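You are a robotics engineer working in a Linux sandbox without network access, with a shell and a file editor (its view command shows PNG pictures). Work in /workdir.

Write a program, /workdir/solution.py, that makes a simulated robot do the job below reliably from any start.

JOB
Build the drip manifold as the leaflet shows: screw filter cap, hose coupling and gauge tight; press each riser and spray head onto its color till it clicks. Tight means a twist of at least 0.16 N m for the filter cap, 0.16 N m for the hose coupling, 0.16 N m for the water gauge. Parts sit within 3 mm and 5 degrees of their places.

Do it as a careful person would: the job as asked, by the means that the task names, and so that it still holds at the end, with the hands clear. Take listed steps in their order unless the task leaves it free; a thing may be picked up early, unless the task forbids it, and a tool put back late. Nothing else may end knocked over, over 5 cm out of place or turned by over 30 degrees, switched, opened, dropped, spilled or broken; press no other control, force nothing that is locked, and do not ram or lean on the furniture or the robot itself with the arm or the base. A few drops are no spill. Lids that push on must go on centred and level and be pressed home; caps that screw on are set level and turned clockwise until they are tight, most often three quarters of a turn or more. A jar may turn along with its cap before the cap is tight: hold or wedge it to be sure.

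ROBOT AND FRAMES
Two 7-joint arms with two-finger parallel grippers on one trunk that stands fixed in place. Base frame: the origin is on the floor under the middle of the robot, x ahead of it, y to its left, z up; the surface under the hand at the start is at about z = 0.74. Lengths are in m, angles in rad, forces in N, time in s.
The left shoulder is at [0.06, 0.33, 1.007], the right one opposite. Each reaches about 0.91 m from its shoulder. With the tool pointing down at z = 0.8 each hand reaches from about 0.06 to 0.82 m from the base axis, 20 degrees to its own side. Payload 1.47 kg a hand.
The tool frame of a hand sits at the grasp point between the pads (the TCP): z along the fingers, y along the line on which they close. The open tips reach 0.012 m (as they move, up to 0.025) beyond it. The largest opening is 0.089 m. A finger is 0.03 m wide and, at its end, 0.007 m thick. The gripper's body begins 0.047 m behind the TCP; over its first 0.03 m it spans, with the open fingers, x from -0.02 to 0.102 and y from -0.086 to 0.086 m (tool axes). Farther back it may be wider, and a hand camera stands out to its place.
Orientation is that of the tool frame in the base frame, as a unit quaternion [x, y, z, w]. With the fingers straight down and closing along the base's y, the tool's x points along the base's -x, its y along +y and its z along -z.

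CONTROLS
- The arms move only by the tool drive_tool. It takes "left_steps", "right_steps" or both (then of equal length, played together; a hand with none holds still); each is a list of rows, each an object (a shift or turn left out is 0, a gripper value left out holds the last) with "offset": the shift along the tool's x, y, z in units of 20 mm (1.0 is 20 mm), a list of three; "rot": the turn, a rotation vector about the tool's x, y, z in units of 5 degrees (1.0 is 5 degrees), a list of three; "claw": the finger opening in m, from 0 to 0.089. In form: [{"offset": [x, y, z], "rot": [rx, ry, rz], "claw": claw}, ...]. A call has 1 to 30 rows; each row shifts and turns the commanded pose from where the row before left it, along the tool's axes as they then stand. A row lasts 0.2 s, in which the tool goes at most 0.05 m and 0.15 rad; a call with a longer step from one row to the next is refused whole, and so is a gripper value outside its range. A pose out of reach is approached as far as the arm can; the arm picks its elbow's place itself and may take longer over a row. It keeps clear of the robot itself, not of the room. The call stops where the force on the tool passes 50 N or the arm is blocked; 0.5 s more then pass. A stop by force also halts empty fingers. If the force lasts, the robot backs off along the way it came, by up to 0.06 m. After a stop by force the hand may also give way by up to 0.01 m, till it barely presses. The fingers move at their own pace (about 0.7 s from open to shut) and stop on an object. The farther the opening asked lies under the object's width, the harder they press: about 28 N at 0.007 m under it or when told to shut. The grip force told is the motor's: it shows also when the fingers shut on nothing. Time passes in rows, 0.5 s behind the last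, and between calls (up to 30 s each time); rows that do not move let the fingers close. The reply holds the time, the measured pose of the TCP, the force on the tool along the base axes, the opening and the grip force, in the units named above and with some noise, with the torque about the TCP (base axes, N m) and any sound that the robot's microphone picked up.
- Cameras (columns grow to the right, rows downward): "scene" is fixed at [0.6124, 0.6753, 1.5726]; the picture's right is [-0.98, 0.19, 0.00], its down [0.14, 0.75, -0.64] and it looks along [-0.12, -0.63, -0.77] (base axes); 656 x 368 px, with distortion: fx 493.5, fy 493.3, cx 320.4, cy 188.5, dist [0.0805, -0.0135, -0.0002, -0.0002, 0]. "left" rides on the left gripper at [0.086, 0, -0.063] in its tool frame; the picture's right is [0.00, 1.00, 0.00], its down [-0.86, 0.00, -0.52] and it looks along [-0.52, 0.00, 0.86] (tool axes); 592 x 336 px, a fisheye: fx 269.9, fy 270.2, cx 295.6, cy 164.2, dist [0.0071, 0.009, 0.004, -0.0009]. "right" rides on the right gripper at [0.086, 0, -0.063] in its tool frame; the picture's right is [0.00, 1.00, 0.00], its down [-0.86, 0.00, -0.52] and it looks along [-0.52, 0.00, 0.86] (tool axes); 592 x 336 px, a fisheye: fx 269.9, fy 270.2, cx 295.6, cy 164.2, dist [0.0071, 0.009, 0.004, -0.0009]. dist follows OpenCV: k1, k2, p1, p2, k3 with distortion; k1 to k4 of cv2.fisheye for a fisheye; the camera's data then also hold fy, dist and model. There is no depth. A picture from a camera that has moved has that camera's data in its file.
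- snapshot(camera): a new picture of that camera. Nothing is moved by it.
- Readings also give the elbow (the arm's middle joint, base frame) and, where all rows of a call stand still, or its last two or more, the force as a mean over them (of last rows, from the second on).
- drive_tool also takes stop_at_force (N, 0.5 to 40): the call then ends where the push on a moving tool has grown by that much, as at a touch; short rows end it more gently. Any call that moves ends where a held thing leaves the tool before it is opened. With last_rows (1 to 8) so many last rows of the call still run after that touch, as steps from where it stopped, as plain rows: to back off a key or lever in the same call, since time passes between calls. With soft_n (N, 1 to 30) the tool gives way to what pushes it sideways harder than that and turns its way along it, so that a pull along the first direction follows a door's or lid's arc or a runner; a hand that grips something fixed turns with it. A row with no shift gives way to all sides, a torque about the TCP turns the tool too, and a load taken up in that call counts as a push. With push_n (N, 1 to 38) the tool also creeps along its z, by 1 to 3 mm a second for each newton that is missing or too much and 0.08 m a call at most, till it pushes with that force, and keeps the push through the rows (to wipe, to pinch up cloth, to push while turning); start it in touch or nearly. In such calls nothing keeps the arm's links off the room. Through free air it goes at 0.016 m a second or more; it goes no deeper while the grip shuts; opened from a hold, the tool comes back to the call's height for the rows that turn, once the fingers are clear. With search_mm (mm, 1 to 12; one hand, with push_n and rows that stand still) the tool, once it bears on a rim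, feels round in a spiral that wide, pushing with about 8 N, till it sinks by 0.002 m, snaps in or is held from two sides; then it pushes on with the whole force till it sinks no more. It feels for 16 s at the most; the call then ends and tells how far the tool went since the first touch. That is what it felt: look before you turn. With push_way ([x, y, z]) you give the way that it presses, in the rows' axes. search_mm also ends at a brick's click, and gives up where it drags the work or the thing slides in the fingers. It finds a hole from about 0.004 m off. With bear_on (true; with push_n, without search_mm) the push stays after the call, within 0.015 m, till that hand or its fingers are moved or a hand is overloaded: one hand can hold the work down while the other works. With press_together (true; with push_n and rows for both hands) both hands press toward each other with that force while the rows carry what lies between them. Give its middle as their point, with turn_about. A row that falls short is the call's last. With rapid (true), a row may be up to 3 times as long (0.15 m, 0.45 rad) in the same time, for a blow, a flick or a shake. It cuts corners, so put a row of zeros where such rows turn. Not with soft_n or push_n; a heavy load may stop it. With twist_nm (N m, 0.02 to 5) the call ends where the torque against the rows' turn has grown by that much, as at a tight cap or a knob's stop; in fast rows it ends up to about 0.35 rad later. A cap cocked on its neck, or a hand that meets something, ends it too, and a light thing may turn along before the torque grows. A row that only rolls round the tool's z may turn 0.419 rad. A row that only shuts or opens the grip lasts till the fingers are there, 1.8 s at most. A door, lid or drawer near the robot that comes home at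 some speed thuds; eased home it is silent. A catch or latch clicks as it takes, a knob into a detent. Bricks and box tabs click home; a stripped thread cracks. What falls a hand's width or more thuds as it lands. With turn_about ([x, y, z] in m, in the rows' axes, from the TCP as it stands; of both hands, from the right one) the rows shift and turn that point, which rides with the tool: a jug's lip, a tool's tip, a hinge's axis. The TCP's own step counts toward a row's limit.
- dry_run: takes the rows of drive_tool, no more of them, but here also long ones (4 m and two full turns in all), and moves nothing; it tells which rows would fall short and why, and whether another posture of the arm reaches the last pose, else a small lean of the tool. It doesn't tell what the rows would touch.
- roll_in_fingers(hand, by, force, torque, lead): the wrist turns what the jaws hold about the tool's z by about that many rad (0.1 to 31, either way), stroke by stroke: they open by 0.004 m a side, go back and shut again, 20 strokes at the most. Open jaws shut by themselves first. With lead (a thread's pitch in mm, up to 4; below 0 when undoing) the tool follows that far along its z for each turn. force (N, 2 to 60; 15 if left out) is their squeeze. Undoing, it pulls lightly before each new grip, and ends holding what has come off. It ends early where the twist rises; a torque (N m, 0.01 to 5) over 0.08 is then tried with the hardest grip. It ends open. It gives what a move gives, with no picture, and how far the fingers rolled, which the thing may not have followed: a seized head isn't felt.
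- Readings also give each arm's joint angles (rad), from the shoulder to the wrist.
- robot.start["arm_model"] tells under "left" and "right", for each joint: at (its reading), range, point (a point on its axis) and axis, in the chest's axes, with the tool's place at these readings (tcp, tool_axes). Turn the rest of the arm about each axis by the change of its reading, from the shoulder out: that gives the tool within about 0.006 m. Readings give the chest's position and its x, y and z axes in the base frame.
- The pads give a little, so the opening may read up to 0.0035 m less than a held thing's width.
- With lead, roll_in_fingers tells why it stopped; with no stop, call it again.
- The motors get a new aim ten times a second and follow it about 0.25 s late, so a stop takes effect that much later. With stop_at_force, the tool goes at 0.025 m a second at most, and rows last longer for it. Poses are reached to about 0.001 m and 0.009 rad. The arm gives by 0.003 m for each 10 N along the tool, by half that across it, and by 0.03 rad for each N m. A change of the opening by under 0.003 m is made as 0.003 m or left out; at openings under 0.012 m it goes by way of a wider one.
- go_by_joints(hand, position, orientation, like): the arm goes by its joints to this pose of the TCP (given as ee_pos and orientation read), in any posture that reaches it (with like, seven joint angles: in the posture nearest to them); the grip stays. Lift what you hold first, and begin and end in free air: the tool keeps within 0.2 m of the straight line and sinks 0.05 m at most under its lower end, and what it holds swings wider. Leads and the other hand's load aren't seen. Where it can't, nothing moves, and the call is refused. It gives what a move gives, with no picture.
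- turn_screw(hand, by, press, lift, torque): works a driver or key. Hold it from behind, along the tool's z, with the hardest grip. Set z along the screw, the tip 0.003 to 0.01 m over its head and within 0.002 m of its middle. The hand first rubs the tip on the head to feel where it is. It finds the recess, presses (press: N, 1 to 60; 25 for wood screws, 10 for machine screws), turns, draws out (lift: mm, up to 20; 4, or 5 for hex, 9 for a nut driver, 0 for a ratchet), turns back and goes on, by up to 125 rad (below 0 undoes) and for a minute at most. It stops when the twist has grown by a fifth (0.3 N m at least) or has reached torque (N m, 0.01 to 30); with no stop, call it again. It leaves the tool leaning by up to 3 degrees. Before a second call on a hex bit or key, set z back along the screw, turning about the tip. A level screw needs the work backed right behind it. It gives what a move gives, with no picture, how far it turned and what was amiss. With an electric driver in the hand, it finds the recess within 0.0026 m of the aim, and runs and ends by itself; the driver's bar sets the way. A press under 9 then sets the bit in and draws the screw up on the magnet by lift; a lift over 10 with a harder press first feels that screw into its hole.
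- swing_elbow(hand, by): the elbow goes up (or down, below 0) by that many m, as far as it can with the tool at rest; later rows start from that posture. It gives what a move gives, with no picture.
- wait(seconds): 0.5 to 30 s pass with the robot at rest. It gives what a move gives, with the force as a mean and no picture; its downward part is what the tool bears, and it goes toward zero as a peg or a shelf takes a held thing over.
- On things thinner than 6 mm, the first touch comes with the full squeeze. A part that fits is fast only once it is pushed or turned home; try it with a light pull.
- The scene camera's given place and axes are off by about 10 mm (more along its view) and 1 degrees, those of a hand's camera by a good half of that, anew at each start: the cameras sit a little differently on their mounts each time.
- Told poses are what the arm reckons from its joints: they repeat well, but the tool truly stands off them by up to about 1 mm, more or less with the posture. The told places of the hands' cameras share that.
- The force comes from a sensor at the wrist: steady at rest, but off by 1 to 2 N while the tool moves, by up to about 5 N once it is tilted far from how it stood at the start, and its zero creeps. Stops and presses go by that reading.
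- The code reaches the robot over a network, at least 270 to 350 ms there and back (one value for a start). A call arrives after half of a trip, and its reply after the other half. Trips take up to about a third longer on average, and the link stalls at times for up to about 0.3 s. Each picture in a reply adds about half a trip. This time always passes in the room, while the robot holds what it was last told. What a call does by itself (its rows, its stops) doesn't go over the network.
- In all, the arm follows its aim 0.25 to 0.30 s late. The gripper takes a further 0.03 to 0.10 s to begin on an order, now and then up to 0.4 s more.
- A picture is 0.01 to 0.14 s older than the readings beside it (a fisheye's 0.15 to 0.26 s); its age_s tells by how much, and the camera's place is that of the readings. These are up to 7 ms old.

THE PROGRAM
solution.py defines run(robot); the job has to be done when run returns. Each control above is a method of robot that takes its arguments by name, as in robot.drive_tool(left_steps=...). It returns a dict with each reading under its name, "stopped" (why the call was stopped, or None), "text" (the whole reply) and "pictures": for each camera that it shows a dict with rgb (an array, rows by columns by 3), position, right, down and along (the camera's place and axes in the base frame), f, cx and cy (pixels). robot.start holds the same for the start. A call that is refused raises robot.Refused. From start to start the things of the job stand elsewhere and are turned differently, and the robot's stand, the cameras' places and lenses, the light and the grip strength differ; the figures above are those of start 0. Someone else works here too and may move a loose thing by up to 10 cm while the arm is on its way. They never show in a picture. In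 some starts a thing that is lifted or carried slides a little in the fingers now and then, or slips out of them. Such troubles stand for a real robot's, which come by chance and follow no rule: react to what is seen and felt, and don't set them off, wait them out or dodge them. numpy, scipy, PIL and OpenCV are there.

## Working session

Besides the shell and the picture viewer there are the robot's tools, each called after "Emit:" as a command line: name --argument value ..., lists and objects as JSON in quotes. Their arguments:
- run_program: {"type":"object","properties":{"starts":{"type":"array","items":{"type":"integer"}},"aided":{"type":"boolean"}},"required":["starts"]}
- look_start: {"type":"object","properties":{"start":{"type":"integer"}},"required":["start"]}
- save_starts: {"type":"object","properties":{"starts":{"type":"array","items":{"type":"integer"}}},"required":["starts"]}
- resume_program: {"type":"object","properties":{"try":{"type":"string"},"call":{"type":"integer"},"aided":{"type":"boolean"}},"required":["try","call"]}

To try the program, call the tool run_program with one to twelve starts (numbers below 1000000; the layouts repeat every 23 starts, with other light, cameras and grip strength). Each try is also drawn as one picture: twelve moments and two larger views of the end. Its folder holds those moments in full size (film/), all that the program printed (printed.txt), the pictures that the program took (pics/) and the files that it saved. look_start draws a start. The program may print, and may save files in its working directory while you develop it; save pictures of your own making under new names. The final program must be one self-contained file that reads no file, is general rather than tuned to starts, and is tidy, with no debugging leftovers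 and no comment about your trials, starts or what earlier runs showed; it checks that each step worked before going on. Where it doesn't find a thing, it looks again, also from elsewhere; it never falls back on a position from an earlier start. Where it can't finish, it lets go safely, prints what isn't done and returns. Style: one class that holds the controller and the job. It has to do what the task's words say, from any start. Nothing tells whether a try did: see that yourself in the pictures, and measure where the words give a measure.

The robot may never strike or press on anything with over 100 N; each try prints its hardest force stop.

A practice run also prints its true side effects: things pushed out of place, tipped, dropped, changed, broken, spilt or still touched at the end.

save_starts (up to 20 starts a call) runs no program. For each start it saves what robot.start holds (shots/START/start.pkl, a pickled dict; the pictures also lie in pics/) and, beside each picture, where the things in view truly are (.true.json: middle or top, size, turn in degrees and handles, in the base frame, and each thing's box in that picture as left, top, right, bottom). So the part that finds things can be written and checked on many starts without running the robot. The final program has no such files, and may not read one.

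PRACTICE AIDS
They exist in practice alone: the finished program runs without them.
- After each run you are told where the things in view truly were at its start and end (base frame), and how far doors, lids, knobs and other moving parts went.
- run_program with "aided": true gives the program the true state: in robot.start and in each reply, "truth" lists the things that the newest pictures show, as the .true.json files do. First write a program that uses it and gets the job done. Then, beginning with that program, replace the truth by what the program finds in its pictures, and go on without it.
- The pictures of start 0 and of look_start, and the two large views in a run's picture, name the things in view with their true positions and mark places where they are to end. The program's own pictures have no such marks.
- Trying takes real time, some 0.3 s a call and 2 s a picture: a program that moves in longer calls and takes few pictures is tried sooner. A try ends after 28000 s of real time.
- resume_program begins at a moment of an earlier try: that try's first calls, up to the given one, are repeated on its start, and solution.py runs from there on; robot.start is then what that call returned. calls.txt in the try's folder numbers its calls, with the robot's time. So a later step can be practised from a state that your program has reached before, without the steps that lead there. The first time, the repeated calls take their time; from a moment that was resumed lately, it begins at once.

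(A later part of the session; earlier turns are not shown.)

```bash
cd /workdir && wc -l src/*.py && cat src/a_geometry.py src/b2_parts.py
```

```text
  194 src/a_geometry.py
  166 src/b2_parts.py
   77 src/b_shapes.py
  277 src/c_vision.py
  249 src/d_finding.py
  387 src/e_motion.py
  409 src/f_job.py
 1759 total
"""Build the drip manifold with two arms and their hand cameras.

Lengths are in mm, along the robot's base axes, with z = 0 on the table top. Poses are 4 x 4
matrices, often stacked. A part's own z is its axis, starting at the end that goes on first.
"""
from types import SimpleNamespace as Record

import cv2
import numpy as np
from scipy.spatial.transform import Rotation

HANDS = ('left', 'right')
TABLE = np.array([0.0, 0.0, 0.74])
X, Y, Z = np.eye(3)
inverse = np.linalg.inv


# ---------------------------------------------------------------- geometry

def pose(place=(0, 0, 0), turn=(0, 0, 0)):
    """Poses from places and rotation vectors."""
    place, turn = np.broadcast_arrays(np.asarray(place, float), np.asarray(turn, float))
    result = np.tile(np.eye(4), place.shape[:-1] + (1, 1))
    turned = Rotation.from_rotvec(turn.reshape(-1, 3).copy()).as_matrix()
    result[..., :3, :3] = turned.reshape(place.shape + (3,))
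    result[..., :3, 3] = place
    return result


def about(axis, degrees):
    return pose(turn=np.radians(degrees)[..., None] * axis)


def raised(poses, by):
    return pose(np.asarray(by, float)[..., None] * Z) @ poses


def apply(poses, points):
    return points @ np.swapaxes(poses[..., :3, :3], -1, -2) + poses[..., None, :3, 3]


def place_of(poses):
    return poses[..., :3, 3]


def turn_of(poses):
    turns = Rotation.from_matrix(poses[..., :3, :3].reshape(-1, 3, 3)).as_rotvec()
    return turns.reshape(poses.shape[:-2] + (3,))


def length(vectors):
    return np.sqrt(np.einsum('...i,...i', vectors, vectors))


def unit(vectors):
    return vectors / (length(vectors)[..., None] + 1e-12)


def grid(*axes):
    """Every combination of the given values, one in each row."""
    return np.stack(np.meshgrid(*axes, indexing='ij'), -1).reshape(-1, len(axes)).astype(float)


def gap(one, other):
    """The distance between two poses, and the angle between them in degrees."""
    move = inverse(one) @ other
    return length(place_of(move)), np.degrees(length(turn_of(move)))


def stood_on(at, place):
    """The pose moved to the place and set upright by the shortest turn."""
    axis = at[:3, 2]
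    return pose(place, unit(np.cross(axis, Z)) * np.arccos(min(axis[2], 1))) @ pose(-place_of(at)) @ at


def divided(poses, step=45.0, angle=0.135):
    """The same path with its steps cut short enough, each a straight line and an even turn."""
    path = [poses[0]]
    for begin, end in zip(poses, poses[1:]):
        move = inverse(begin) @ end
        shift, turn = place_of(move), turn_of(move)
        count = int(np.ceil(max(length(shift) / step, length(turn) / angle, 1e-6)))
        shares = np.arange(1, count + 1)[:, None] / count
        path.extend(begin @ pose(shares * shift, shares * turn))


def rows_along(path):
    """The rows of drive_tool that lead through these poses."""
    moves = inverse(path[:-1]) @ path[1:]
    return [{'offset': (shift / 20).tolist(), 'rot': (np.degrees(turn) / 5).tolist()}
            for shift, turn in zip(place_of(moves), turn_of(moves))]


# ---------------------------------------------------------------- the arm and its hand

POINTING_DOWN = about(Y, 180)
CAMERA = pose((86, 0, -62.8)) @ about(Y, -31.17) @ about(Z, 90)
OPEN = 89.0


def arm_from(start, hand):
    """The arm's joints as twists, from the model that the robot gives."""
    model = start['arm_model'][hand]
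    chest = pose(1000 * (start['chest position'] - TABLE))
    chest[:3, :3] = np.transpose(start['chest axes'])
    points = apply(chest, 1000 * np.array(model['point']))
    axes = unit(model['axis'] @ chest[:3, :3].T)
    twists = np.zeros((7, 4, 4))
    twists[:, :3, :3] = np.cross(np.eye(3), axes[:, None])
    twists[:, :3, 3] = np.cross(points, axes)
    turn = Rotation.from_matrix(np.transpose(model['tool_axes'])).as_rotvec()
    low, high = np.transpose(model['range'])
    return Record(at=np.array(model['at']), low=low, high=high, points=points, axes=axes,
                  twists=twists, tool=chest @ pose(1000 * np.array(model['tcp']), turn))


def forward(arm, joints):
    """The tool's pose and each joint's point and axis, for every row of joint angles."""
    link, points, axes = np.eye(4), [], []
    for k, twist in enumerate(arm.twists):
        angle = (joints[:, k] - arm.at[k])[:, None, None]
        link = link @ (np.eye(4) + np.sin(angle) * twist + (1 - np.cos(angle)) * (twist @ twist))
        points.append(link[:, :3, :3] @ arm.points[k] + place_of(link))
        axes.append(link[:, :3, :3] @ arm.axes[k])
    return link @ arm.tool, np.stack(points, 1), np.stack(axes, 1)


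def backward(arm, goals, seeds, rounds=18):
    """Joint angles near the seeds that reach the goals, and whether they do so with room left."""
    joints = np.array(np.broadcast_to(seeds, (len(goals), 7)))
    low, high = arm.low + 0.12, arm.high - 0.12
    low[3], low[5], high[3], high[5] = 0.55, 0.2, 2.7, 2.6
    for _ in range(rounds):
        tools, points, axes = forward(arm, joints)
        way = tools[:, :3, 2]
        miss = np.hstack([place_of(goals) - place_of(tools), 200 * (goals[:, :3, 2] - way)])
        effect = np.concatenate([np.cross(axes, place_of(tools)[:, None] - points),
                                 200 * np.cross(axes, way[:, None])], 2)[:, :6]
        pull = np.linalg.solve(np.swapaxes(effect, 1, 2) @ effect + 150 * np.eye(6), miss[..., None])
        step = (effect @ pull)[..., 0]
        step *= np.minimum(1, 0.5 / (np.abs(step).max(1, keepdims=True) + 1e-9))
        joints[:, :6] = np.clip(joints[:, :6] + step, low[:6], high[:6])
    tools = forward(arm, joints)[0]
    across = np.einsum('ni,nij->nj', goals[:, :3, 0], tools[:, :3, :2])
    joints[:, 6] += np.arctan2(across[:, 1], across[:, 0]) * np.sign(arm.axes[6] @ arm.tool[:3, 2])
    return joints, (length(miss) < 1) & (low[6] < joints[:, 6]) & (joints[:, 6] < high[6])


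def within_reach(arm, tools, joints, rise):
    """The poses raised, and drawn toward the shoulder where need be; their joints, and whether all are reached."""
    over, inward = raised(tools, rise), unit((arm.points[0] - place_of(tools)) * (1, 1, 0))
    for _ in range(7):
        joints, reached = backward(arm, over, joints, 6)
        reached |= rise < 2
        if reached.all():
            return over, joints, True
        over = pose(15 * inward * ~reached[:, None]) @ over
    return raised(tools, rise), joints, False


def fingertip(opening):
    """How far the fingertips reach beyond the tool's origin."""
    return np.interp(opening, (0, 16, 30, 45, 60, OPEN), (24.2, 25.3, 25.2, 23.7, 21, 12.6))


def skin(low, high, step):
    """Points over the faces of a box, no farther apart than the step."""
    points = grid(*(np.linspace(a, b, int(np.ceil((b - a) / step)) + 1) for a, b in zip(low, high)))
    return points[((points == low) | (points == high)).any(1)]


def finger_points(opening):
    inner, tip = opening / 2, fingertip(opening)
    finger = np.vstack([skin((-15, inner, tip - 9), (15, inner + 7, tip), 10),
                        skin((-15, inner, -4), (15, inner + 14, tip - 10), 11)])
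    return np.vstack([finger, finger * (1, -1, 1), skin((-15, -inner - 18, -35), (15, inner + 18, -14), 11)])


def body_points(opening):
    knuckle = min(opening / 2 + 52, 87)
    return np.vstack([skin(low, high, 19) for low, high in (
        ((-9, -knuckle, -70), (9, knuckle, -34)), ((-27, -54, -60), (27, 54, -45)),
        ((-33, -55, -160), (33, 55, -70)), ((-58, -19, -118), (-45, 19, -80)),
        ((45, -15, -115), (64, 15, -100)), ((74, -15, -96), (112, 15, -64)))])


def link_points(arm, joints):
    """Middles of balls that cover the wrist and the forearm."""
    tools, points, _ = forward(arm, joints)
    shares = np.linspace(0, 1, 7)[:, None]
    forearm = points[:, None, 3] * shares + points[:, None, 4] * (1 - shares)
    return np.concatenate([apply(tools, grid((0,), (0,), (-185, -245))), forearm], 1)



# ---------------------------------------------------------------- the kit

COLOURS = ('red', 'yellow', 'green', 'blue')
INLET, HOUSING, GAUGE_PORT = -150, -85, -15
SOCKETS = dict(zip(COLOURS, (40, 77, 114, 151)))
RISER_LENGTHS = dict(zip(COLOURS, (66, 81, 96, 111)))
RISER_FOOT = 50
MANIFOLD = [
    box((-179.6, -44.8, 0), (179.6, 44.8, 18), 'board'),
    lathe((-169, 0, 'grey'), (-169, 15.5, 'grey'), (-134.5, 15.5, 'grey'), (-134.5, 13.5, 'grey'),
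          (164.5, 13.5, 'grey'), (164.5, 15.7, 'grey'), (174.5, 15.7, 'grey'), (174.5, 0),
          at=pose(31.4 * Z) @ about(Y, 90)),
    lathe((31, 14, 'grey'), (60, 14, 'grey'), (60, 9.7, 'grey'), (72, 9.7, 'grey'), (72, 0),
          at=pose(INLET * X)),
    lathe((18, 20.9, 'black'), (69, 20.9, 'black'), (69, 16, 'black'), (79.5, 16, 'black'), (79.5, 0),
          at=pose(HOUSING * X)),
    lathe((31, 10.8, 'grey'), (64, 10.8, 'grey'), (64, 0), at=pose(GAUGE_PORT * X)),
    *(box((x - 15.6, -42, 18), (x + 15.6, -22.2, 18.3), colour) for colour, x in SOCKETS.items()),
    *(lathe((31, 10.3, 'grey'), (56.5, 10.3, colour), (61.1, 10.3, colour), (61.1, 6.3, colour),
            (59.9, 6.3, 'grey'), (RISER_FOOT, 6.3, 'grey'), (RISER_FOOT, 0), at=pose(x * X))
      for colour, x in SOCKETS.items()),
]
GAUGE_BLOCK = box((-25, -25, 0), (25, 25, 17), 'pale wood')
SCREEN = lathe((0, 0, 'rust'), (0, 11.5, 'unknown'), (1.7, 12.9, 'rust'), (6.7, 12.9, 'unknown'), (21.2, 12.9, 'rust'),
               (24.8, 12.9, 'unknown'), (39.3, 12.9, 'rust'), (44.3, 12.9, 'unknown'), (46, 11.5, 'rust'), (46, 0))
FAR_SCREEN = lathe((0, 0, 'orange'), (0, 12.9, 'orange'), (6.3, 12.9, 'unknown'), (39.3, 12.9, 'orange'),
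                   (44.3, 12.9, 'orange'), (46, 11.5, 'orange'), (46, 0))
CAP = lathe((0, 0, 'dark'), (0, 21.5, 'dark'), (25.4, 21.5, 'dark'), (28, 19.5, 'dark'), (28, 0))
COUPLING = lathe((0, 0, 'brass'), (0, 15, 'brass'), (14, 15, 'brass'), (14, 12.5, 'brass'),
                 (17, 12.5, 'brass'), (17, 8.7, 'brass'), (28.5, 8.7, 'brass'), (28.5, 7.5, 'brass'),
                 (33, 7.5, 'dark'), (35, 7.5, 'brass'), (40, 7.5, 'brass'), (40, 0))
STEM = (0, 0, 'gold'), (0, 5, 'gold'), (11, 5, 'gold'), (11, 8.4, 'gold'), (18, 8.4, 'steel'), (18, 19, 'unknown')
GAUGE = lathe(*STEM, (20, 21, 'unknown'), (36.5, 21, 'slate'), (37.9, 19.2, 'bright'), (37.9, 1.7, 'dark'), (37.9, 0))
FAR_GAUGE = lathe(*STEM, (20, 21, 'unknown'), (38, 19.8, 'white'), (38, 0))


def riser_shape(top, colour):
    return lathe((0, 0, 'unknown'), (0, 3.6, 'unknown'), (2.2, 5.6, 'dark'), (12.2, 5.6, colour),
                 (12.2, 7.9, colour), (13, 8.8, colour), (27.3, 8.8, colour), (28.1, 7.9, colour),
                 (28.1, 6.25, 'dark'), (top - 8.6, 6.25, 'dark'), (top - 8.6, 4, colour),
                 (top - 1.2, 4, colour), (top, 2.8, colour), (top, 0))


def head_shape(colour, groove):
    return lathe((9, 0, 'dark'), (9, 4, 'dark'), (1.5, 4, colour), (0, 5.5, colour), (0, 8.3, colour),
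                 (13.4, 8.3, colour), (14.7, 6.7, groove), (14.7, 2.3, 'dark'), (17.5, 2.3, groove),
                 (20.3, 8, colour), (20.8, 8, colour), (20.8, 0))


def resting(piece, tilt, floor=0.0):
    """The piece's pose when it lies at this tilt with its middle over the origin."""
    lying = about(Y, tilt) @ pose(-piece.middle[:3])
    return raised(lying, floor - apply(lying, convex_bits(piece).reshape(-1, 3))[:, 2].min())


def new_part(name, piece, paint, spot, tilts, floor=0.0, pitch=0.0, from_afar=None, shading=None, toppled=None,
             pushes=(), **figures):
    """A part of the kit.

    It rests at one of the tilts (upright on this floor) and is found by a paint round a spot of its
    axis, or by another paint, spot and radius when toppled. It is gripped over a span of its axis where
    it has a width, no lower than lowest. It goes onto a port: its foot meets the rim, has gone in once below
    taken, is set down to its seat, and ends at home. On the way it gets pushes: each a force, and the height
    over the rim that the foot has to be under. A spray head stays upright only once it is wedged.
    """
    top, radius = piece.profile.max(0)
    return Record(name=name, piece=piece, from_afar=from_afar or piece, shading=shading, paint=paint, spot=spot,
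                  marks=[toppled if toppled and tilt else (paint, spot, radius) for tilt in tilts],
                  rests=np.array([resting(piece, tilt, 0 if tilt else floor) for tilt in tilts]),
                  top=top, radius=radius, pitch=pitch, pushes=pushes, **figures,
                  state='lost', at=None, known=False, turned=0.0)


def kit():
    """The parts, in the leaflet's order."""
    firmly, to_wedge = ((10, 2), (16, -1.5)), ((10, 1), (15, 1), (19, 1))
    parts = [
        new_part('filter screen', SCREEN, 'orange', 45, (0, 90), span=(36, 46), width=25.6, lowest=36.5,
                 port=HOUSING, rim=80, taken=63, seat=46, home=46, pushes=firmly, from_afar=FAR_SCREEN),
        new_part('filter cap', CAP, 'slate', 27, (0, 90), span=(7, 28), width=44, lowest=6,
                 port=HOUSING, rim=80, taken=80, seat=78, home=70, pitch=2, toppled=('dark', 14, 21)),
        new_part('hose coupling', COUPLING, 'brass', 12, (104, 0, 180), span=(0, 14), width=30, lowest=-7,
                 port=INLET, rim=73, taken=73, seat=71, home=62, pitch=2),
        new_part('water gauge', GAUGE, 'white', 38, (0, 51, 90, 180), span=(21, 38), width=42, lowest=4,
                 port=GAUGE_PORT, rim=64, taken=62, seat=60, home=54, pitch=1.5,
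                 from_afar=FAR_GAUGE, toppled=('gold', 10, 8)),
    ]
    near = {colour: 'gold' if colour == 'yellow' else colour for colour in COLOURS}
    for colour, top in RISER_LENGTHS.items():
        parts.append(new_part(colour + ' riser', riser_shape(top, near[colour]), colour, 20,
                              (0, 90 + np.degrees(3.1 / (top - 36))), floor=7,
                              span=(top - 36, top - 9), width=12.5, lowest=30,
                              port=SOCKETS[colour], rim=61.5, taken=56.7, seat=RISER_FOOT + 2, home=RISER_FOOT,
                              pushes=firmly, from_afar=riser_shape(top, colour)))
    for colour, top in RISER_LENGTHS.items():
        rim = RISER_FOOT + top
        parts.append(new_part(colour + ' spray head', head_shape(near[colour], near[colour]), colour, 10,
                              (90, 0, 180), span=(0, 13), width=16.6, lowest=-30,
                              port=SOCKETS[colour], rim=rim, taken=rim + 1, seat=rim - 3.5, home=rim - 9,
                              pushes=to_wedge, from_afar=head_shape(colour, colour),
                              shading=head_shape(colour, 'dark')))
    return parts


def middle_of(part, at):
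    return place_of(at @ pose(part.top / 2 * Z))


def floor_under(part, at):
    return apply(at, convex_bits(part.piece).reshape(-1, 3))[:, 2].min()


def hold_of(part, slant, along, depth):
    """The part's pose in the tool's axes when the point that far along it lies this deep in the fingers."""
    inside = pose((fingertip(part.width) - np.asarray(depth))[..., None] * Z)
    return inside @ about(Y, 180 - slant) @ pose(-np.asarray(along)[..., None] * Z)


def holds_for(part, rest):
    """The best hold at each slant for the part where it rests like this, and the cost of each."""
    tip, (low, high) = fingertip(part.width), part.span
    lying, floor = abs(rest[2, 2]) < 0.9, floor_under(part, rest)
    choices = grid(np.arange(low - 10, high + 10, 1.0), np.arange(0, 16, 0.5))
    holds, costs = [], []
    for slant in np.outer((-1, 1), np.arange(40, 101, 5)).flat if lying else np.arange(-30, 31, 10):
        trial = hold_of(part, slant, *choices.T)
        line = apply(trial, np.linspace(low, high, 14)[:, None] * Z)
        inside = np.clip(np.minimum(15 - np.abs(line[..., 0]), tip - line[..., 2]) / 5, 0, 1)
        middle = (line * inside[..., None]).sum(1) / (inside.sum(1)[:, None] + 1e-9)
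        cost = (4 * (1 - inside.mean(1)) + 0.05 * np.abs(middle[:, 0]) + 0.01 * np.abs(tip - middle[:, 2] - 12)
                + (0 if lying else abs(slant) / 15))
        pads = apply(inverse(trial), grid((-15, 15), (0,), (tip, tip - 30)))
        floors = [apply(rest @ about(Z, spin), pads)[..., 2].min(1) for spin in (0, 180)]
        cost[(pads[..., 2].min(1) < part.lowest) | (np.maximum(*floors) < floor + 1.3)] = np.inf
        cost[line[:, -1, 2] < -20] = np.inf
        if cost.min() < 2.5 or not lying:
            holds.append(trial[cost.argmin()])
            costs.append(cost.min())
    return np.array(holds), np.array(costs)


def makeshift_holds(part):
    """Widths, holds and costs of pinches that will do for moving a part: across it, or from end to end.

    A part that stands on its head is best taken askew, so that it can be laid on its side.
    """
    across, ends = about(Y, np.arange(0, 360, 15))[:, None], about(X, (-90, 90))[:, None]
    kinds = [(part.width, across, np.linspace(*part.span, 5)[1:-1])]
    if abs(part.at[2, 2]) < 0.3 and part.top < OPEN - 7:
        kinds.append((part.top, ends, [part.top / 2]))
    if 'riser' in part.name:
        kinds.append((2 * part.radius, across, [part.spot]))
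    shift, depth = grid((-10, -5, 0, 5, 10), (3, 5, 7, 11)).T
    for width, turns, alongs in kinds:
        inside = pose(np.outer(shift, X) + np.outer(fingertip(width) - depth, Z))
        holds = inside[:, None] @ (turns @ pose(-np.outer(alongs, Z))).reshape(-1, 4, 4)
        askew = 20 * np.abs(holds[..., 2, 2] - 0.7) * (part.at[2, 2] < -0.9)
        yield width, holds.reshape(-1, 4, 4), ((np.abs(shift) / 8 + 6 / depth)[:, None] + askew).ravel()


def turning_hold(part, slant):
    """The deepest hold at this slant that stays above the port, with the axis through the pads."""
    depth, angle = 12, np.radians(slant)
    return hold_of(part, slant, max(part.span[0] - 1, 1) + depth * np.cos(angle) + 15 * abs(np.sin(angle)), depth)
```

```bash
cd /workdir && cat src/e_motion.py
```

```text
# ---------------------------------------------------------------- the controller and the job

FAINT, FOUND, SURE = 0.37, 0.45, 0.58
TIGHT = 0.2
TURN = 2 * np.pi
LOOKOUTS = {'left': ((-320, 60), (-100, -130), (-330, -40)), 'right': ((320, 60), (100, -130), (330, -40))}


class Assembler:
    """Drives the two arms and builds the manifold. A step that fails raises RuntimeError."""

    def __init__(self, robot):
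        self.robot = robot
        self.state = robot.start
        self.arms = {hand: arm_from(robot.start, hand) for hand in HANDS}
        self.mounts = {hand: np.eye(4) for hand in HANDS}
        self.parts = kit()
        self.manifold = None
        self.fixtures = []
        self.clutter = np.full(MAP_SIZE, 125, np.int16)
        self.table = None
        self.held = None
        self.fumbled = None
        self.clicked = False
        self.looks = 0
        self.poorest_match = 0.26

    # ------------------------------------------------------------ readings and calls

    def tool(self, hand):
        turn = Rotation.from_quat(self.state[hand + '_orientation']).as_rotvec()
        return pose(1000 * (self.state[hand + '_ee_pos'] - TABLE), turn)

    def joints(self, hand):
        """The joint angles; of the two sets that bend the shoulder alike, the one with less twist."""
        joints = np.array(self.state[hand + '_joint angles'])
        if abs(joints[2]) > np.pi / 2 and abs(joints[0]) > np.pi / 2:
            joints[:3] = joints[:3] * (1, -1, 1) - np.pi * np.sign(joints[:3]) * (1, 0, 1)
        return joints

    def opening(self, hand):
        return 1000 * self.state[hand + '_width']

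    def force(self, hand):
        return np.array(self.state[hand + '_wrist_force'])

    def twist(self, hand):
        return self.state[hand + '_torque'][2]

    def drive(self, hand, rows, **options):
        """Play the rows; tell why they were stopped, if they were."""
        for first in range(0, len(rows), 30):
            self.state = self.robot.drive_tool(**{hand + '_steps': rows[first:first + 30]}, **options)
            self.clicked |= any(line.startswith('heard') and ('snap' in line or 'click' in line)
                                for line in self.state['text'].splitlines())
            if self.state['stopped']:
                break
        if self.held and self.opening(self.held.hand) < 0.6 * self.held.width:
            part, self.held = self.held.part, None
            part.state, part.at, self.fumbled = 'lost', self.tool(hand), hand
            raise RuntimeError(f'the {part.name} slipped from the fingers')
        return self.state['stopped']

    def move(self, hand, goal, start=None, step=45.0, **options):
        """Go straight to the goal and come to rest."""
        start = self.tool(hand) if start is None else start
        return self.drive(hand, rows_along(divided([start, goal], step)) + [{}], **options)

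    def lift(self, hand, by):
        self.move(hand, raised(self.tool(hand), by), step=20)

    def grip(self, hand, opening):
        self.drive(hand, [{'claw': min(opening, OPEN) / 1000}])

    def push_down(self, hand, force, bias):
        """Press straight down while giving way to the sides."""
        way = -self.tool(hand)[2, :3]
        self.drive(hand, [{}] * 6, push_n=float(np.clip(force + bias, 1, 38)), push_way=way.tolist(), soft_n=1)

    def snapshot(self, hand):
        picture = picture_from(self.robot.snapshot(camera=hand)['pictures'][hand], hand, self.opening(hand))
        picture.camera = picture.told @ self.mounts[hand]
        return picture

    # ------------------------------------------------------------ what stands where

    def assembly(self):
        """The shape of the manifold with the parts that are fast on it, in its own axes."""
        return MANIFOLD + [moved([part.piece], pose((part.port, 0, part.home)))[0]
                           for part in self.parts if part.state == 'done']

    def loose_things(self, but=None):
        return self.fixtures + [moved([part.piece], part.at)[0] for part in self.parts
                                if part is not but and part.state in ('loose', 'set')]

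    def things(self, but=None):
        return moved(self.assembly(), self.manifold) + self.loose_things(but)

    def relief(self, but=None, clutter=True):
        return widened(np.maximum(heights_of(self.things(but)), self.clutter * clutter))

    def over_port(self, part, height):
        return self.manifold @ pose((part.port, 0, height))

    # ------------------------------------------------------------ getting about

    def crowding(self, maps, tools, opening):
        """A cost for how near the hand comes to things at each pose; inf where it would touch."""
        return (nearness(maps, apply(tools, finger_points(opening)), 2, 6, True)
                + nearness(maps, apply(tools, body_points(opening)), 6, 16))

    def postures(self, hand, maps, tools, headroom=0.0):
        """For each tool pose the best joint angles that also reach that much higher, and their cost."""
        arm, now = self.arms[hand], self.joints(hand)
        aim = place_of(tools) - arm.points[0]
        seeds = np.tile([[0, 0.3, 0, 1.7, 0, 1.2, 0], [0, 0.3, 0, 2.0, 1.9, 1.2, 0],
                         [0, 0.3, 0, 2.0, -1.9, 1.2, 0], [*now[:6], 0]], (len(tools), 1, 1))
        seeds[:, :3, 0] = np.arctan2(aim[:, 1], aim[:, 0])[:, None] * arm.axes[0, 2]
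        goals = np.repeat(tools, 4, 0)
        joints, reached = backward(arm, goals, seeds.reshape(-1, 7))
        cost = nearness(maps, link_points(arm, joints), 56, 80)
        if headroom:
            joints, higher = backward(arm, raised(goals, headroom), joints, 8)
            reached &= higher
        strain = np.maximum(np.abs(joints - (0, 0.3, 0, 1.65, 0, 1.3, 0)) - (1.5, 0.7, 0.7, 0.85, 2.4, 0.8, 2.5), 0)
        cost += 3 * strain.sum(1) + 0.15 * np.abs(joints - now).max(1) + np.where(reached, 0, np.inf)
        best = cost.reshape(-1, 4).argmin(1) + 4 * np.arange(len(tools))
        return joints[best], cost[best]

    def choices(self, hand, maps, tools, opening, headroom):
        """The joints above, and the cost of, every tool pose of an array."""
        flat = tools.reshape(-1, 4, 4)
        tips = apply(flat, grid((-15, 15), (-opening / 2 - 7, opening / 2 + 7), (fingertip(opening),)))
        joints, cost = np.zeros((len(flat), 7)), np.full(len(flat), np.inf)
        upright = np.flatnonzero((flat[:, 2, 2] < 0.2) & (tips[..., 2].min(1) > 0.5))
        for batch in np.array_split(upright, len(upright) // 500 + 1):
            cost[batch] = self.crowding(maps, flat[batch], opening)
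            clear = batch[np.isfinite(cost[batch])]
            if len(clear):
                joints[clear], posture = self.postures(hand, maps, flat[clear], headroom)
                cost[clear] += posture
        return joints.reshape(*tools.shape[:-2], 7), cost.reshape(tools.shape[:-2])

    def grasps(self, hand, maps, places, holds, opening, headroom, step=15):
        """The best way round for the hand, for a part at each of the places in each of the holds."""
        tools = places[:, None, None] @ about(Z, np.arange(0, 360, step)) @ inverse(holds)[:, None]
        joints, cost = self.choices(hand, maps, tools, opening, headroom)
        best = (*np.indices(cost.shape[:2]), cost.argmin(2))
        return Record(tools=tools[best], joints=joints[best], cost=cost[best])

    def routes(self, hand, maps, goal, joints):
        """Clear paths to the goal that follow an even change of the joints, the best first.

        A part is carried gently, and where there is room it rises on its way in from the table's edge.
        """
        arm, start, now = self.arms[hand], self.tool(hand), self.joints(hand)
        trial = forward(arm, np.linspace(now, joints, 13))[0]
        shifts, turns = gap(trial[:-1], trial[1:])
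        along = np.linspace(now, joints, int(12 * max(shifts.max() / 43, turns.max() / 7.5)) + 2)
        direct = np.array([start, *forward(arm, along[1:-1])[0], goal])
        gone = np.cumsum([0, *length(np.diff(direct[:, :2, 3], axis=0))])
        solid = [finger_points(self.opening(hand)), body_points(self.opening(hand))]
        carrying = self.held and self.held.hand == hand
        if carrying:
            solid.append(apply(self.held.hold, convex_bits(self.held.part.piece)[:, ::2].reshape(-1, 3)))
        found = []
        for level, sloping in grid((0, 80, 110, 140, 170, 200, 235, 270, 310, 350), (0, 1) if carrying else (0,)):
            rise = np.clip(level - direct[:, 2, 3], 0, gone if sloping else None)
            over, bent, reached = within_reach(arm, direct, along, rise)
            path = divided([start, *over, goal], 30 if carrying else 45)
            path = path[np.append(True, np.abs(np.diff(path, axis=0)).max((1, 2)) > 1e-6)]
            points = apply(divided([raised(start, rise[0]), *over, goal], 12, 0.07)[1:], np.vstack(solid))
            if not intrusion(maps, points, 2).any():
                cost = ((intrusion(maps, points, 16) > 0) + 5 * (intrusion(maps, points, 6) > 0)
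                        + 1 * (points[..., 2].min(1) < 55)).sum()
                cost += 5 * (intrusion(maps, link_points(arm, bent), 56) > 0).sum()
                found.append((cost + level / 200 - 4 * sloping + 1000 * (not reached), path))
        return [path for _, path in sorted(found, key=lambda entry: entry[0])]

    def follow(self, hand, maps, goal, joints):
        """Go along the best clear path that the arm can do; tell whether there was one."""
        if np.abs(joints - self.joints(hand)).max() < 1.5 and np.less(gap(self.tool(hand), goal), (12, 12)).all():
            return not self.move(hand, goal)
        for path in self.routes(hand, maps, goal, joints):
            coarse = path[np.unique(np.linspace(0, len(path) - 1, 31).round().astype(int))]
            if 'fall short' not in self.robot.dry_run(**{hand + '_steps': rows_along(coarse)})['text']:
                stopped = self.drive(hand, rows_along(path) + [{}])
                if stopped or np.greater(gap(self.tool(hand), goal), (10, 5)).any():
                    raise RuntimeError(f'the {hand} hand did not arrive ({stopped})')
                return True
        return False

    def travel(self, hand, maps, goal, joints, opening=None):
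        """Take the hand through free air to the goal, if need be by a detour, and set the fingers' opening."""
        if opening is not None and opening < self.opening(hand) - 3:
            self.grip(hand, opening)
        if not self.follow(hand, maps, goal, joints):
            self.park(hand)
            self.set_opening(hand, opening)
            if not self.follow(hand, maps, goal, joints):
                raise RuntimeError(f'the {hand} hand has no clear way')
        self.set_opening(hand, opening)

    def set_opening(self, hand, opening):
        if opening is not None and abs(opening - self.opening(hand)) > 1:
            self.grip(hand, opening)

    def park(self, hand):
        """Take the hand out to its own side, and undo any twist that its shoulder has gathered."""
        shoulder, maps = self.arms[hand].points[0], self.relief(clutter=self.table is None)
        goal = pose((shoulder[0] + 230, 1.45 * shoulder[1], 330)) @ about(Z, 90 * np.sign(shoulder[1])) @ POINTING_DOWN
        joints = self.postures(hand, maps, goal[None])[0][0]
        if gap(self.tool(hand), goal)[0] > 30 and not self.follow(hand, maps, goal, joints):
            raise RuntimeError(f'the {hand} hand has no clear way aside')
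        if abs(self.state[hand + '_joint angles'][2]) > 1.6:
            self.state = self.robot.go_by_joints(
                hand=hand, position=(place_of(goal) / 1000 + TABLE).tolist(),
                orientation=Rotation.from_matrix(goal[:3, :3]).as_quat().tolist(), like=joints.tolist())

    def make_way_for(self, hand):
        self.park(HANDS[1 - HANDS.index(hand)])

    # ------------------------------------------------------------ looking

    def view(self, hand, target, distance, yaw=None, pitch=10):
        """Pictures, one or none, of the target from about this distance and direction."""
        self.make_way_for(hand)
        maps = self.relief()
        angles = grid(np.arange(0, 360, 15), (-20, -10, 0, 10, 20, 30, 40))
        tools = about(Z, angles[:, 0]) @ POINTING_DOWN @ about(Y, angles[:, 1])
        tools = pose(target - place_of(tools @ CAMERA @ pose(distance * Z))) @ tools
        sight = target + np.linspace(0.3, 1, 30)[:, None] * (place_of(tools @ CAMERA) - target)[:, None]
        solid = apply(tools, np.vstack([finger_points(OPEN), body_points(OPEN)]))
        joints, cost = self.postures(hand, maps, tools)
        cost += np.abs(angles[:, 1] - pitch) / 15
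        if yaw is not None:
            cost += np.abs((angles[:, 0] - yaw + 180) % 360 - 180) / 15
        cost[(intrusion(maps, sight, 0) > 0) | (intrusion(maps, solid, 16) > 0)] = np.inf
        for k in np.argsort(cost)[:min(3, np.isfinite(cost).sum())]:
            try:
                self.travel(hand, maps, tools[k], joints[k])
                return [self.snapshot(hand)]
            except RuntimeError as setback:
                print(f'Trying another viewpoint: {setback}.')
        return []

    def nearest_hand(self, place):
        return min(HANDS, key=lambda hand: length(self.arms[hand].points[0] - place))

    def on_bench(self, x, y, height):
        return place_of(self.manifold @ pose((x, y, height)))

    def locate(self, pictures, least):
        """Fit the manifold and the cameras' mounts to the pictures; keep them, and tell so, if they match."""
        for picture in pictures:
            picture.camera = picture.told
            read_paints(picture)
        guesses = rough_manifold(pictures) @ pose(grid((-9, 0, 9), (-9, 0, 9), (0,)))
        score, manifold, mounts = best_of(calibrate(pictures, guess) for guess in guesses)
        if score > least:
            self.manifold, self.mounts = manifold, mounts
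        return score > least

    def prepare(self, pictures, in_the_way=()):
        for picture in pictures:
            picture.camera = picture.told @ self.mounts[picture.hand]
            read_paints(picture, in_the_way)

    def find_manifold(self):
        """Find the manifold from where the hands stand, else from higher up and other sides."""
        pictures = [picture_from(self.state['pictures'][hand], hand, self.opening(hand)) for hand in HANDS]
        for shift, turn in (((60, 0, 70), 40), ((60, 0, 0), 50), ((-120, 60, 0), 45), (None, None)):
            if self.locate(pictures, FAINT):
                return pictures
            for hand, side in zip(HANDS, (1, -1)) if shift else ():
                tool = self.tool(hand)
                self.move(hand, pose(place_of(tool) + np.multiply(shift, (1, side, 1)))
                          @ about(Z, side * turn) @ pose(-place_of(tool)) @ tool)
                pictures.append(self.snapshot(hand))
        raise RuntimeError('the manifold is nowhere to be seen')

    def tour(self):
        """Pictures of the manifold from close by and of the bench round it, by each hand."""
        pictures = []
        for hand, side, middle in zip(HANDS, (1, -1), (-20, 70)):
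            close = self.on_bench(middle, 0, 85)
            far = [self.on_bench(x, y, 130) for x, y in LOOKOUTS[hand]]
            for target, distance, yaw, pitch in ((close, 180, 15, 0), (far[0], 200, 45, 10), (close, 170, 90, 20),
                                                 (far[1], 220, 90, 25), (far[2], 200, 135, 15),
                                                 (close, 180, 180, 25), (close, 180, 255, 5)):
                pictures += self.view(hand, target, distance, side * yaw, pitch)
        return pictures

    def survey(self):
        """Look at the bench from many sides: this tells how the cameras sit and where all things are."""
        pictures = self.find_manifold()
        self.prepare(pictures)
        self.fixtures = leaflets(pictures, self.manifold)
        for _ in range(3):
            closer = self.tour()
            if self.locate(closer, FOUND):
                break
        else:
            raise RuntimeError('the pictures of the manifold do not agree')
        pictures += closer
        self.prepare(pictures)
        self.fixtures = leaflets(pictures, self.manifold)
        self.prepare(pictures, self.things())
        self.table = table_and_clutter(pictures, self.things())[0]
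        for part in self.parts:
            self.spot(part, pictures)
        self.fixtures += blocks(pictures, self.parts, self.things())
        self.clutter = table_and_clutter(pictures, self.things())[1]

    def spot(self, part, pictures, least=FOUND):
        """Search the pictures for the part, on the table or else on the board; tell whether it is there.

        What lay on the table while the part was known to be elsewhere is not the part.
        """
        others = self.things(part)
        ground = heights_of(others)[::2, ::2]
        strangers = grown(grown(self.clutter[::2, ::2] > 0, -4), 20) & part.known
        in_reach = np.any([length(SPOTS - arm.points[0]) < 900 for arm in self.arms.values()], 0)
        on_table = grown(grown(self.table, 68), -52) & in_reach & ~strangers
        score, at = search(part, pictures, others, (ground < 20) & on_table)
        if score < SURE:
            match, lying = search(part, pictures, others, (16 < ground) & (ground < 20), 18)
            # The tag of its own colour looks much like a spray head.
            on_tag = match and length(middle_of(part, lying) - self.on_bench(part.port, -32, 26)) < 20
            score, at = best_of([(score, at), (match * (0.8 if on_tag else 1), lying)])
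        if score > least:
            part.state, part.at, part.known = 'loose', at, part.known or score > SURE
        return score > least

    def look_for(self, part):
        """Look for a lost part, first round where it last was, then all over the bench; tell if it is found."""
        targets = [self.on_bench(x, y, 130) for x, y in [(0, 0), *LOOKOUTS['left'], *LOOKOUTS['right']]]
        if part.at is not None:
            last = place_of(part.at) * (1, 1, 0) + 130 * Z
            targets = [last, last] + sorted(targets, key=lambda target: length(target - last))
        pictures = []
        for target in targets:
            hand, self.looks = self.nearest_hand(target), self.looks + 1
            for picture in self.view(hand, target, 190, (20 + self.looks * 97 % 200) * (1 if hand == 'left' else -1)):
                read_paints(picture, moved(self.assembly(), self.manifold) + self.fixtures)
                pictures.append(picture)
                score, at = on_port(part, self.over_port(part, 0), pictures, self.things(part))
                if score > SURE:
                    part.state, part.at = 'set' if at[2, 2] > 0.99 else 'loose', at
                    return True
                if self.spot(part, pictures, SURE):
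                    self.review(pictures)
                    return True
        return self.spot(part, pictures)

    def review(self, pictures):
        """Search anew for any loose part that the pictures no longer show in its place."""
        for part in self.parts:
            if part.state == 'loose':
                others = self.things(part)
                showing = [picture for picture in pictures if sees(picture, middle_of(part, part.at), others)]
                if showing and settle(part, part.at, showing, others)[0] < 0.25:
                    self.spot(part, pictures)

    def check_manifold(self, picture):
        """Follow the manifold, which may have slid; tell whether the picture showed it near its place.

        If not, the hand goes to look from above. Where that shows it unmoved, such a poor match is let pass in future.
        """
        held = moved([self.held.part.piece], picture.tool @ self.held.hold) if self.held else []
        match, at = refit(self.assembly(), self.manifold, [picture], self.loose_things() + held)
        near = match >= self.poorest_match
        if not near:
            pictures = [picture] + self.view(picture.hand, self.on_bench(0, 0, 130), 220)
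            self.prepare(pictures)
            score, at = refit(self.assembly(), rough_manifold(pictures), pictures[-1:], ())
            if score < 0.3:
                raise RuntimeError('the manifold is not where it was')
            if gap(at, self.manifold)[0] < 6:
                self.poorest_match = 0.7 * match
        for part in self.parts:
            if part.state == 'set':
                part.at = at @ inverse(self.manifold) @ part.at
        self.manifold = at
        return near
```

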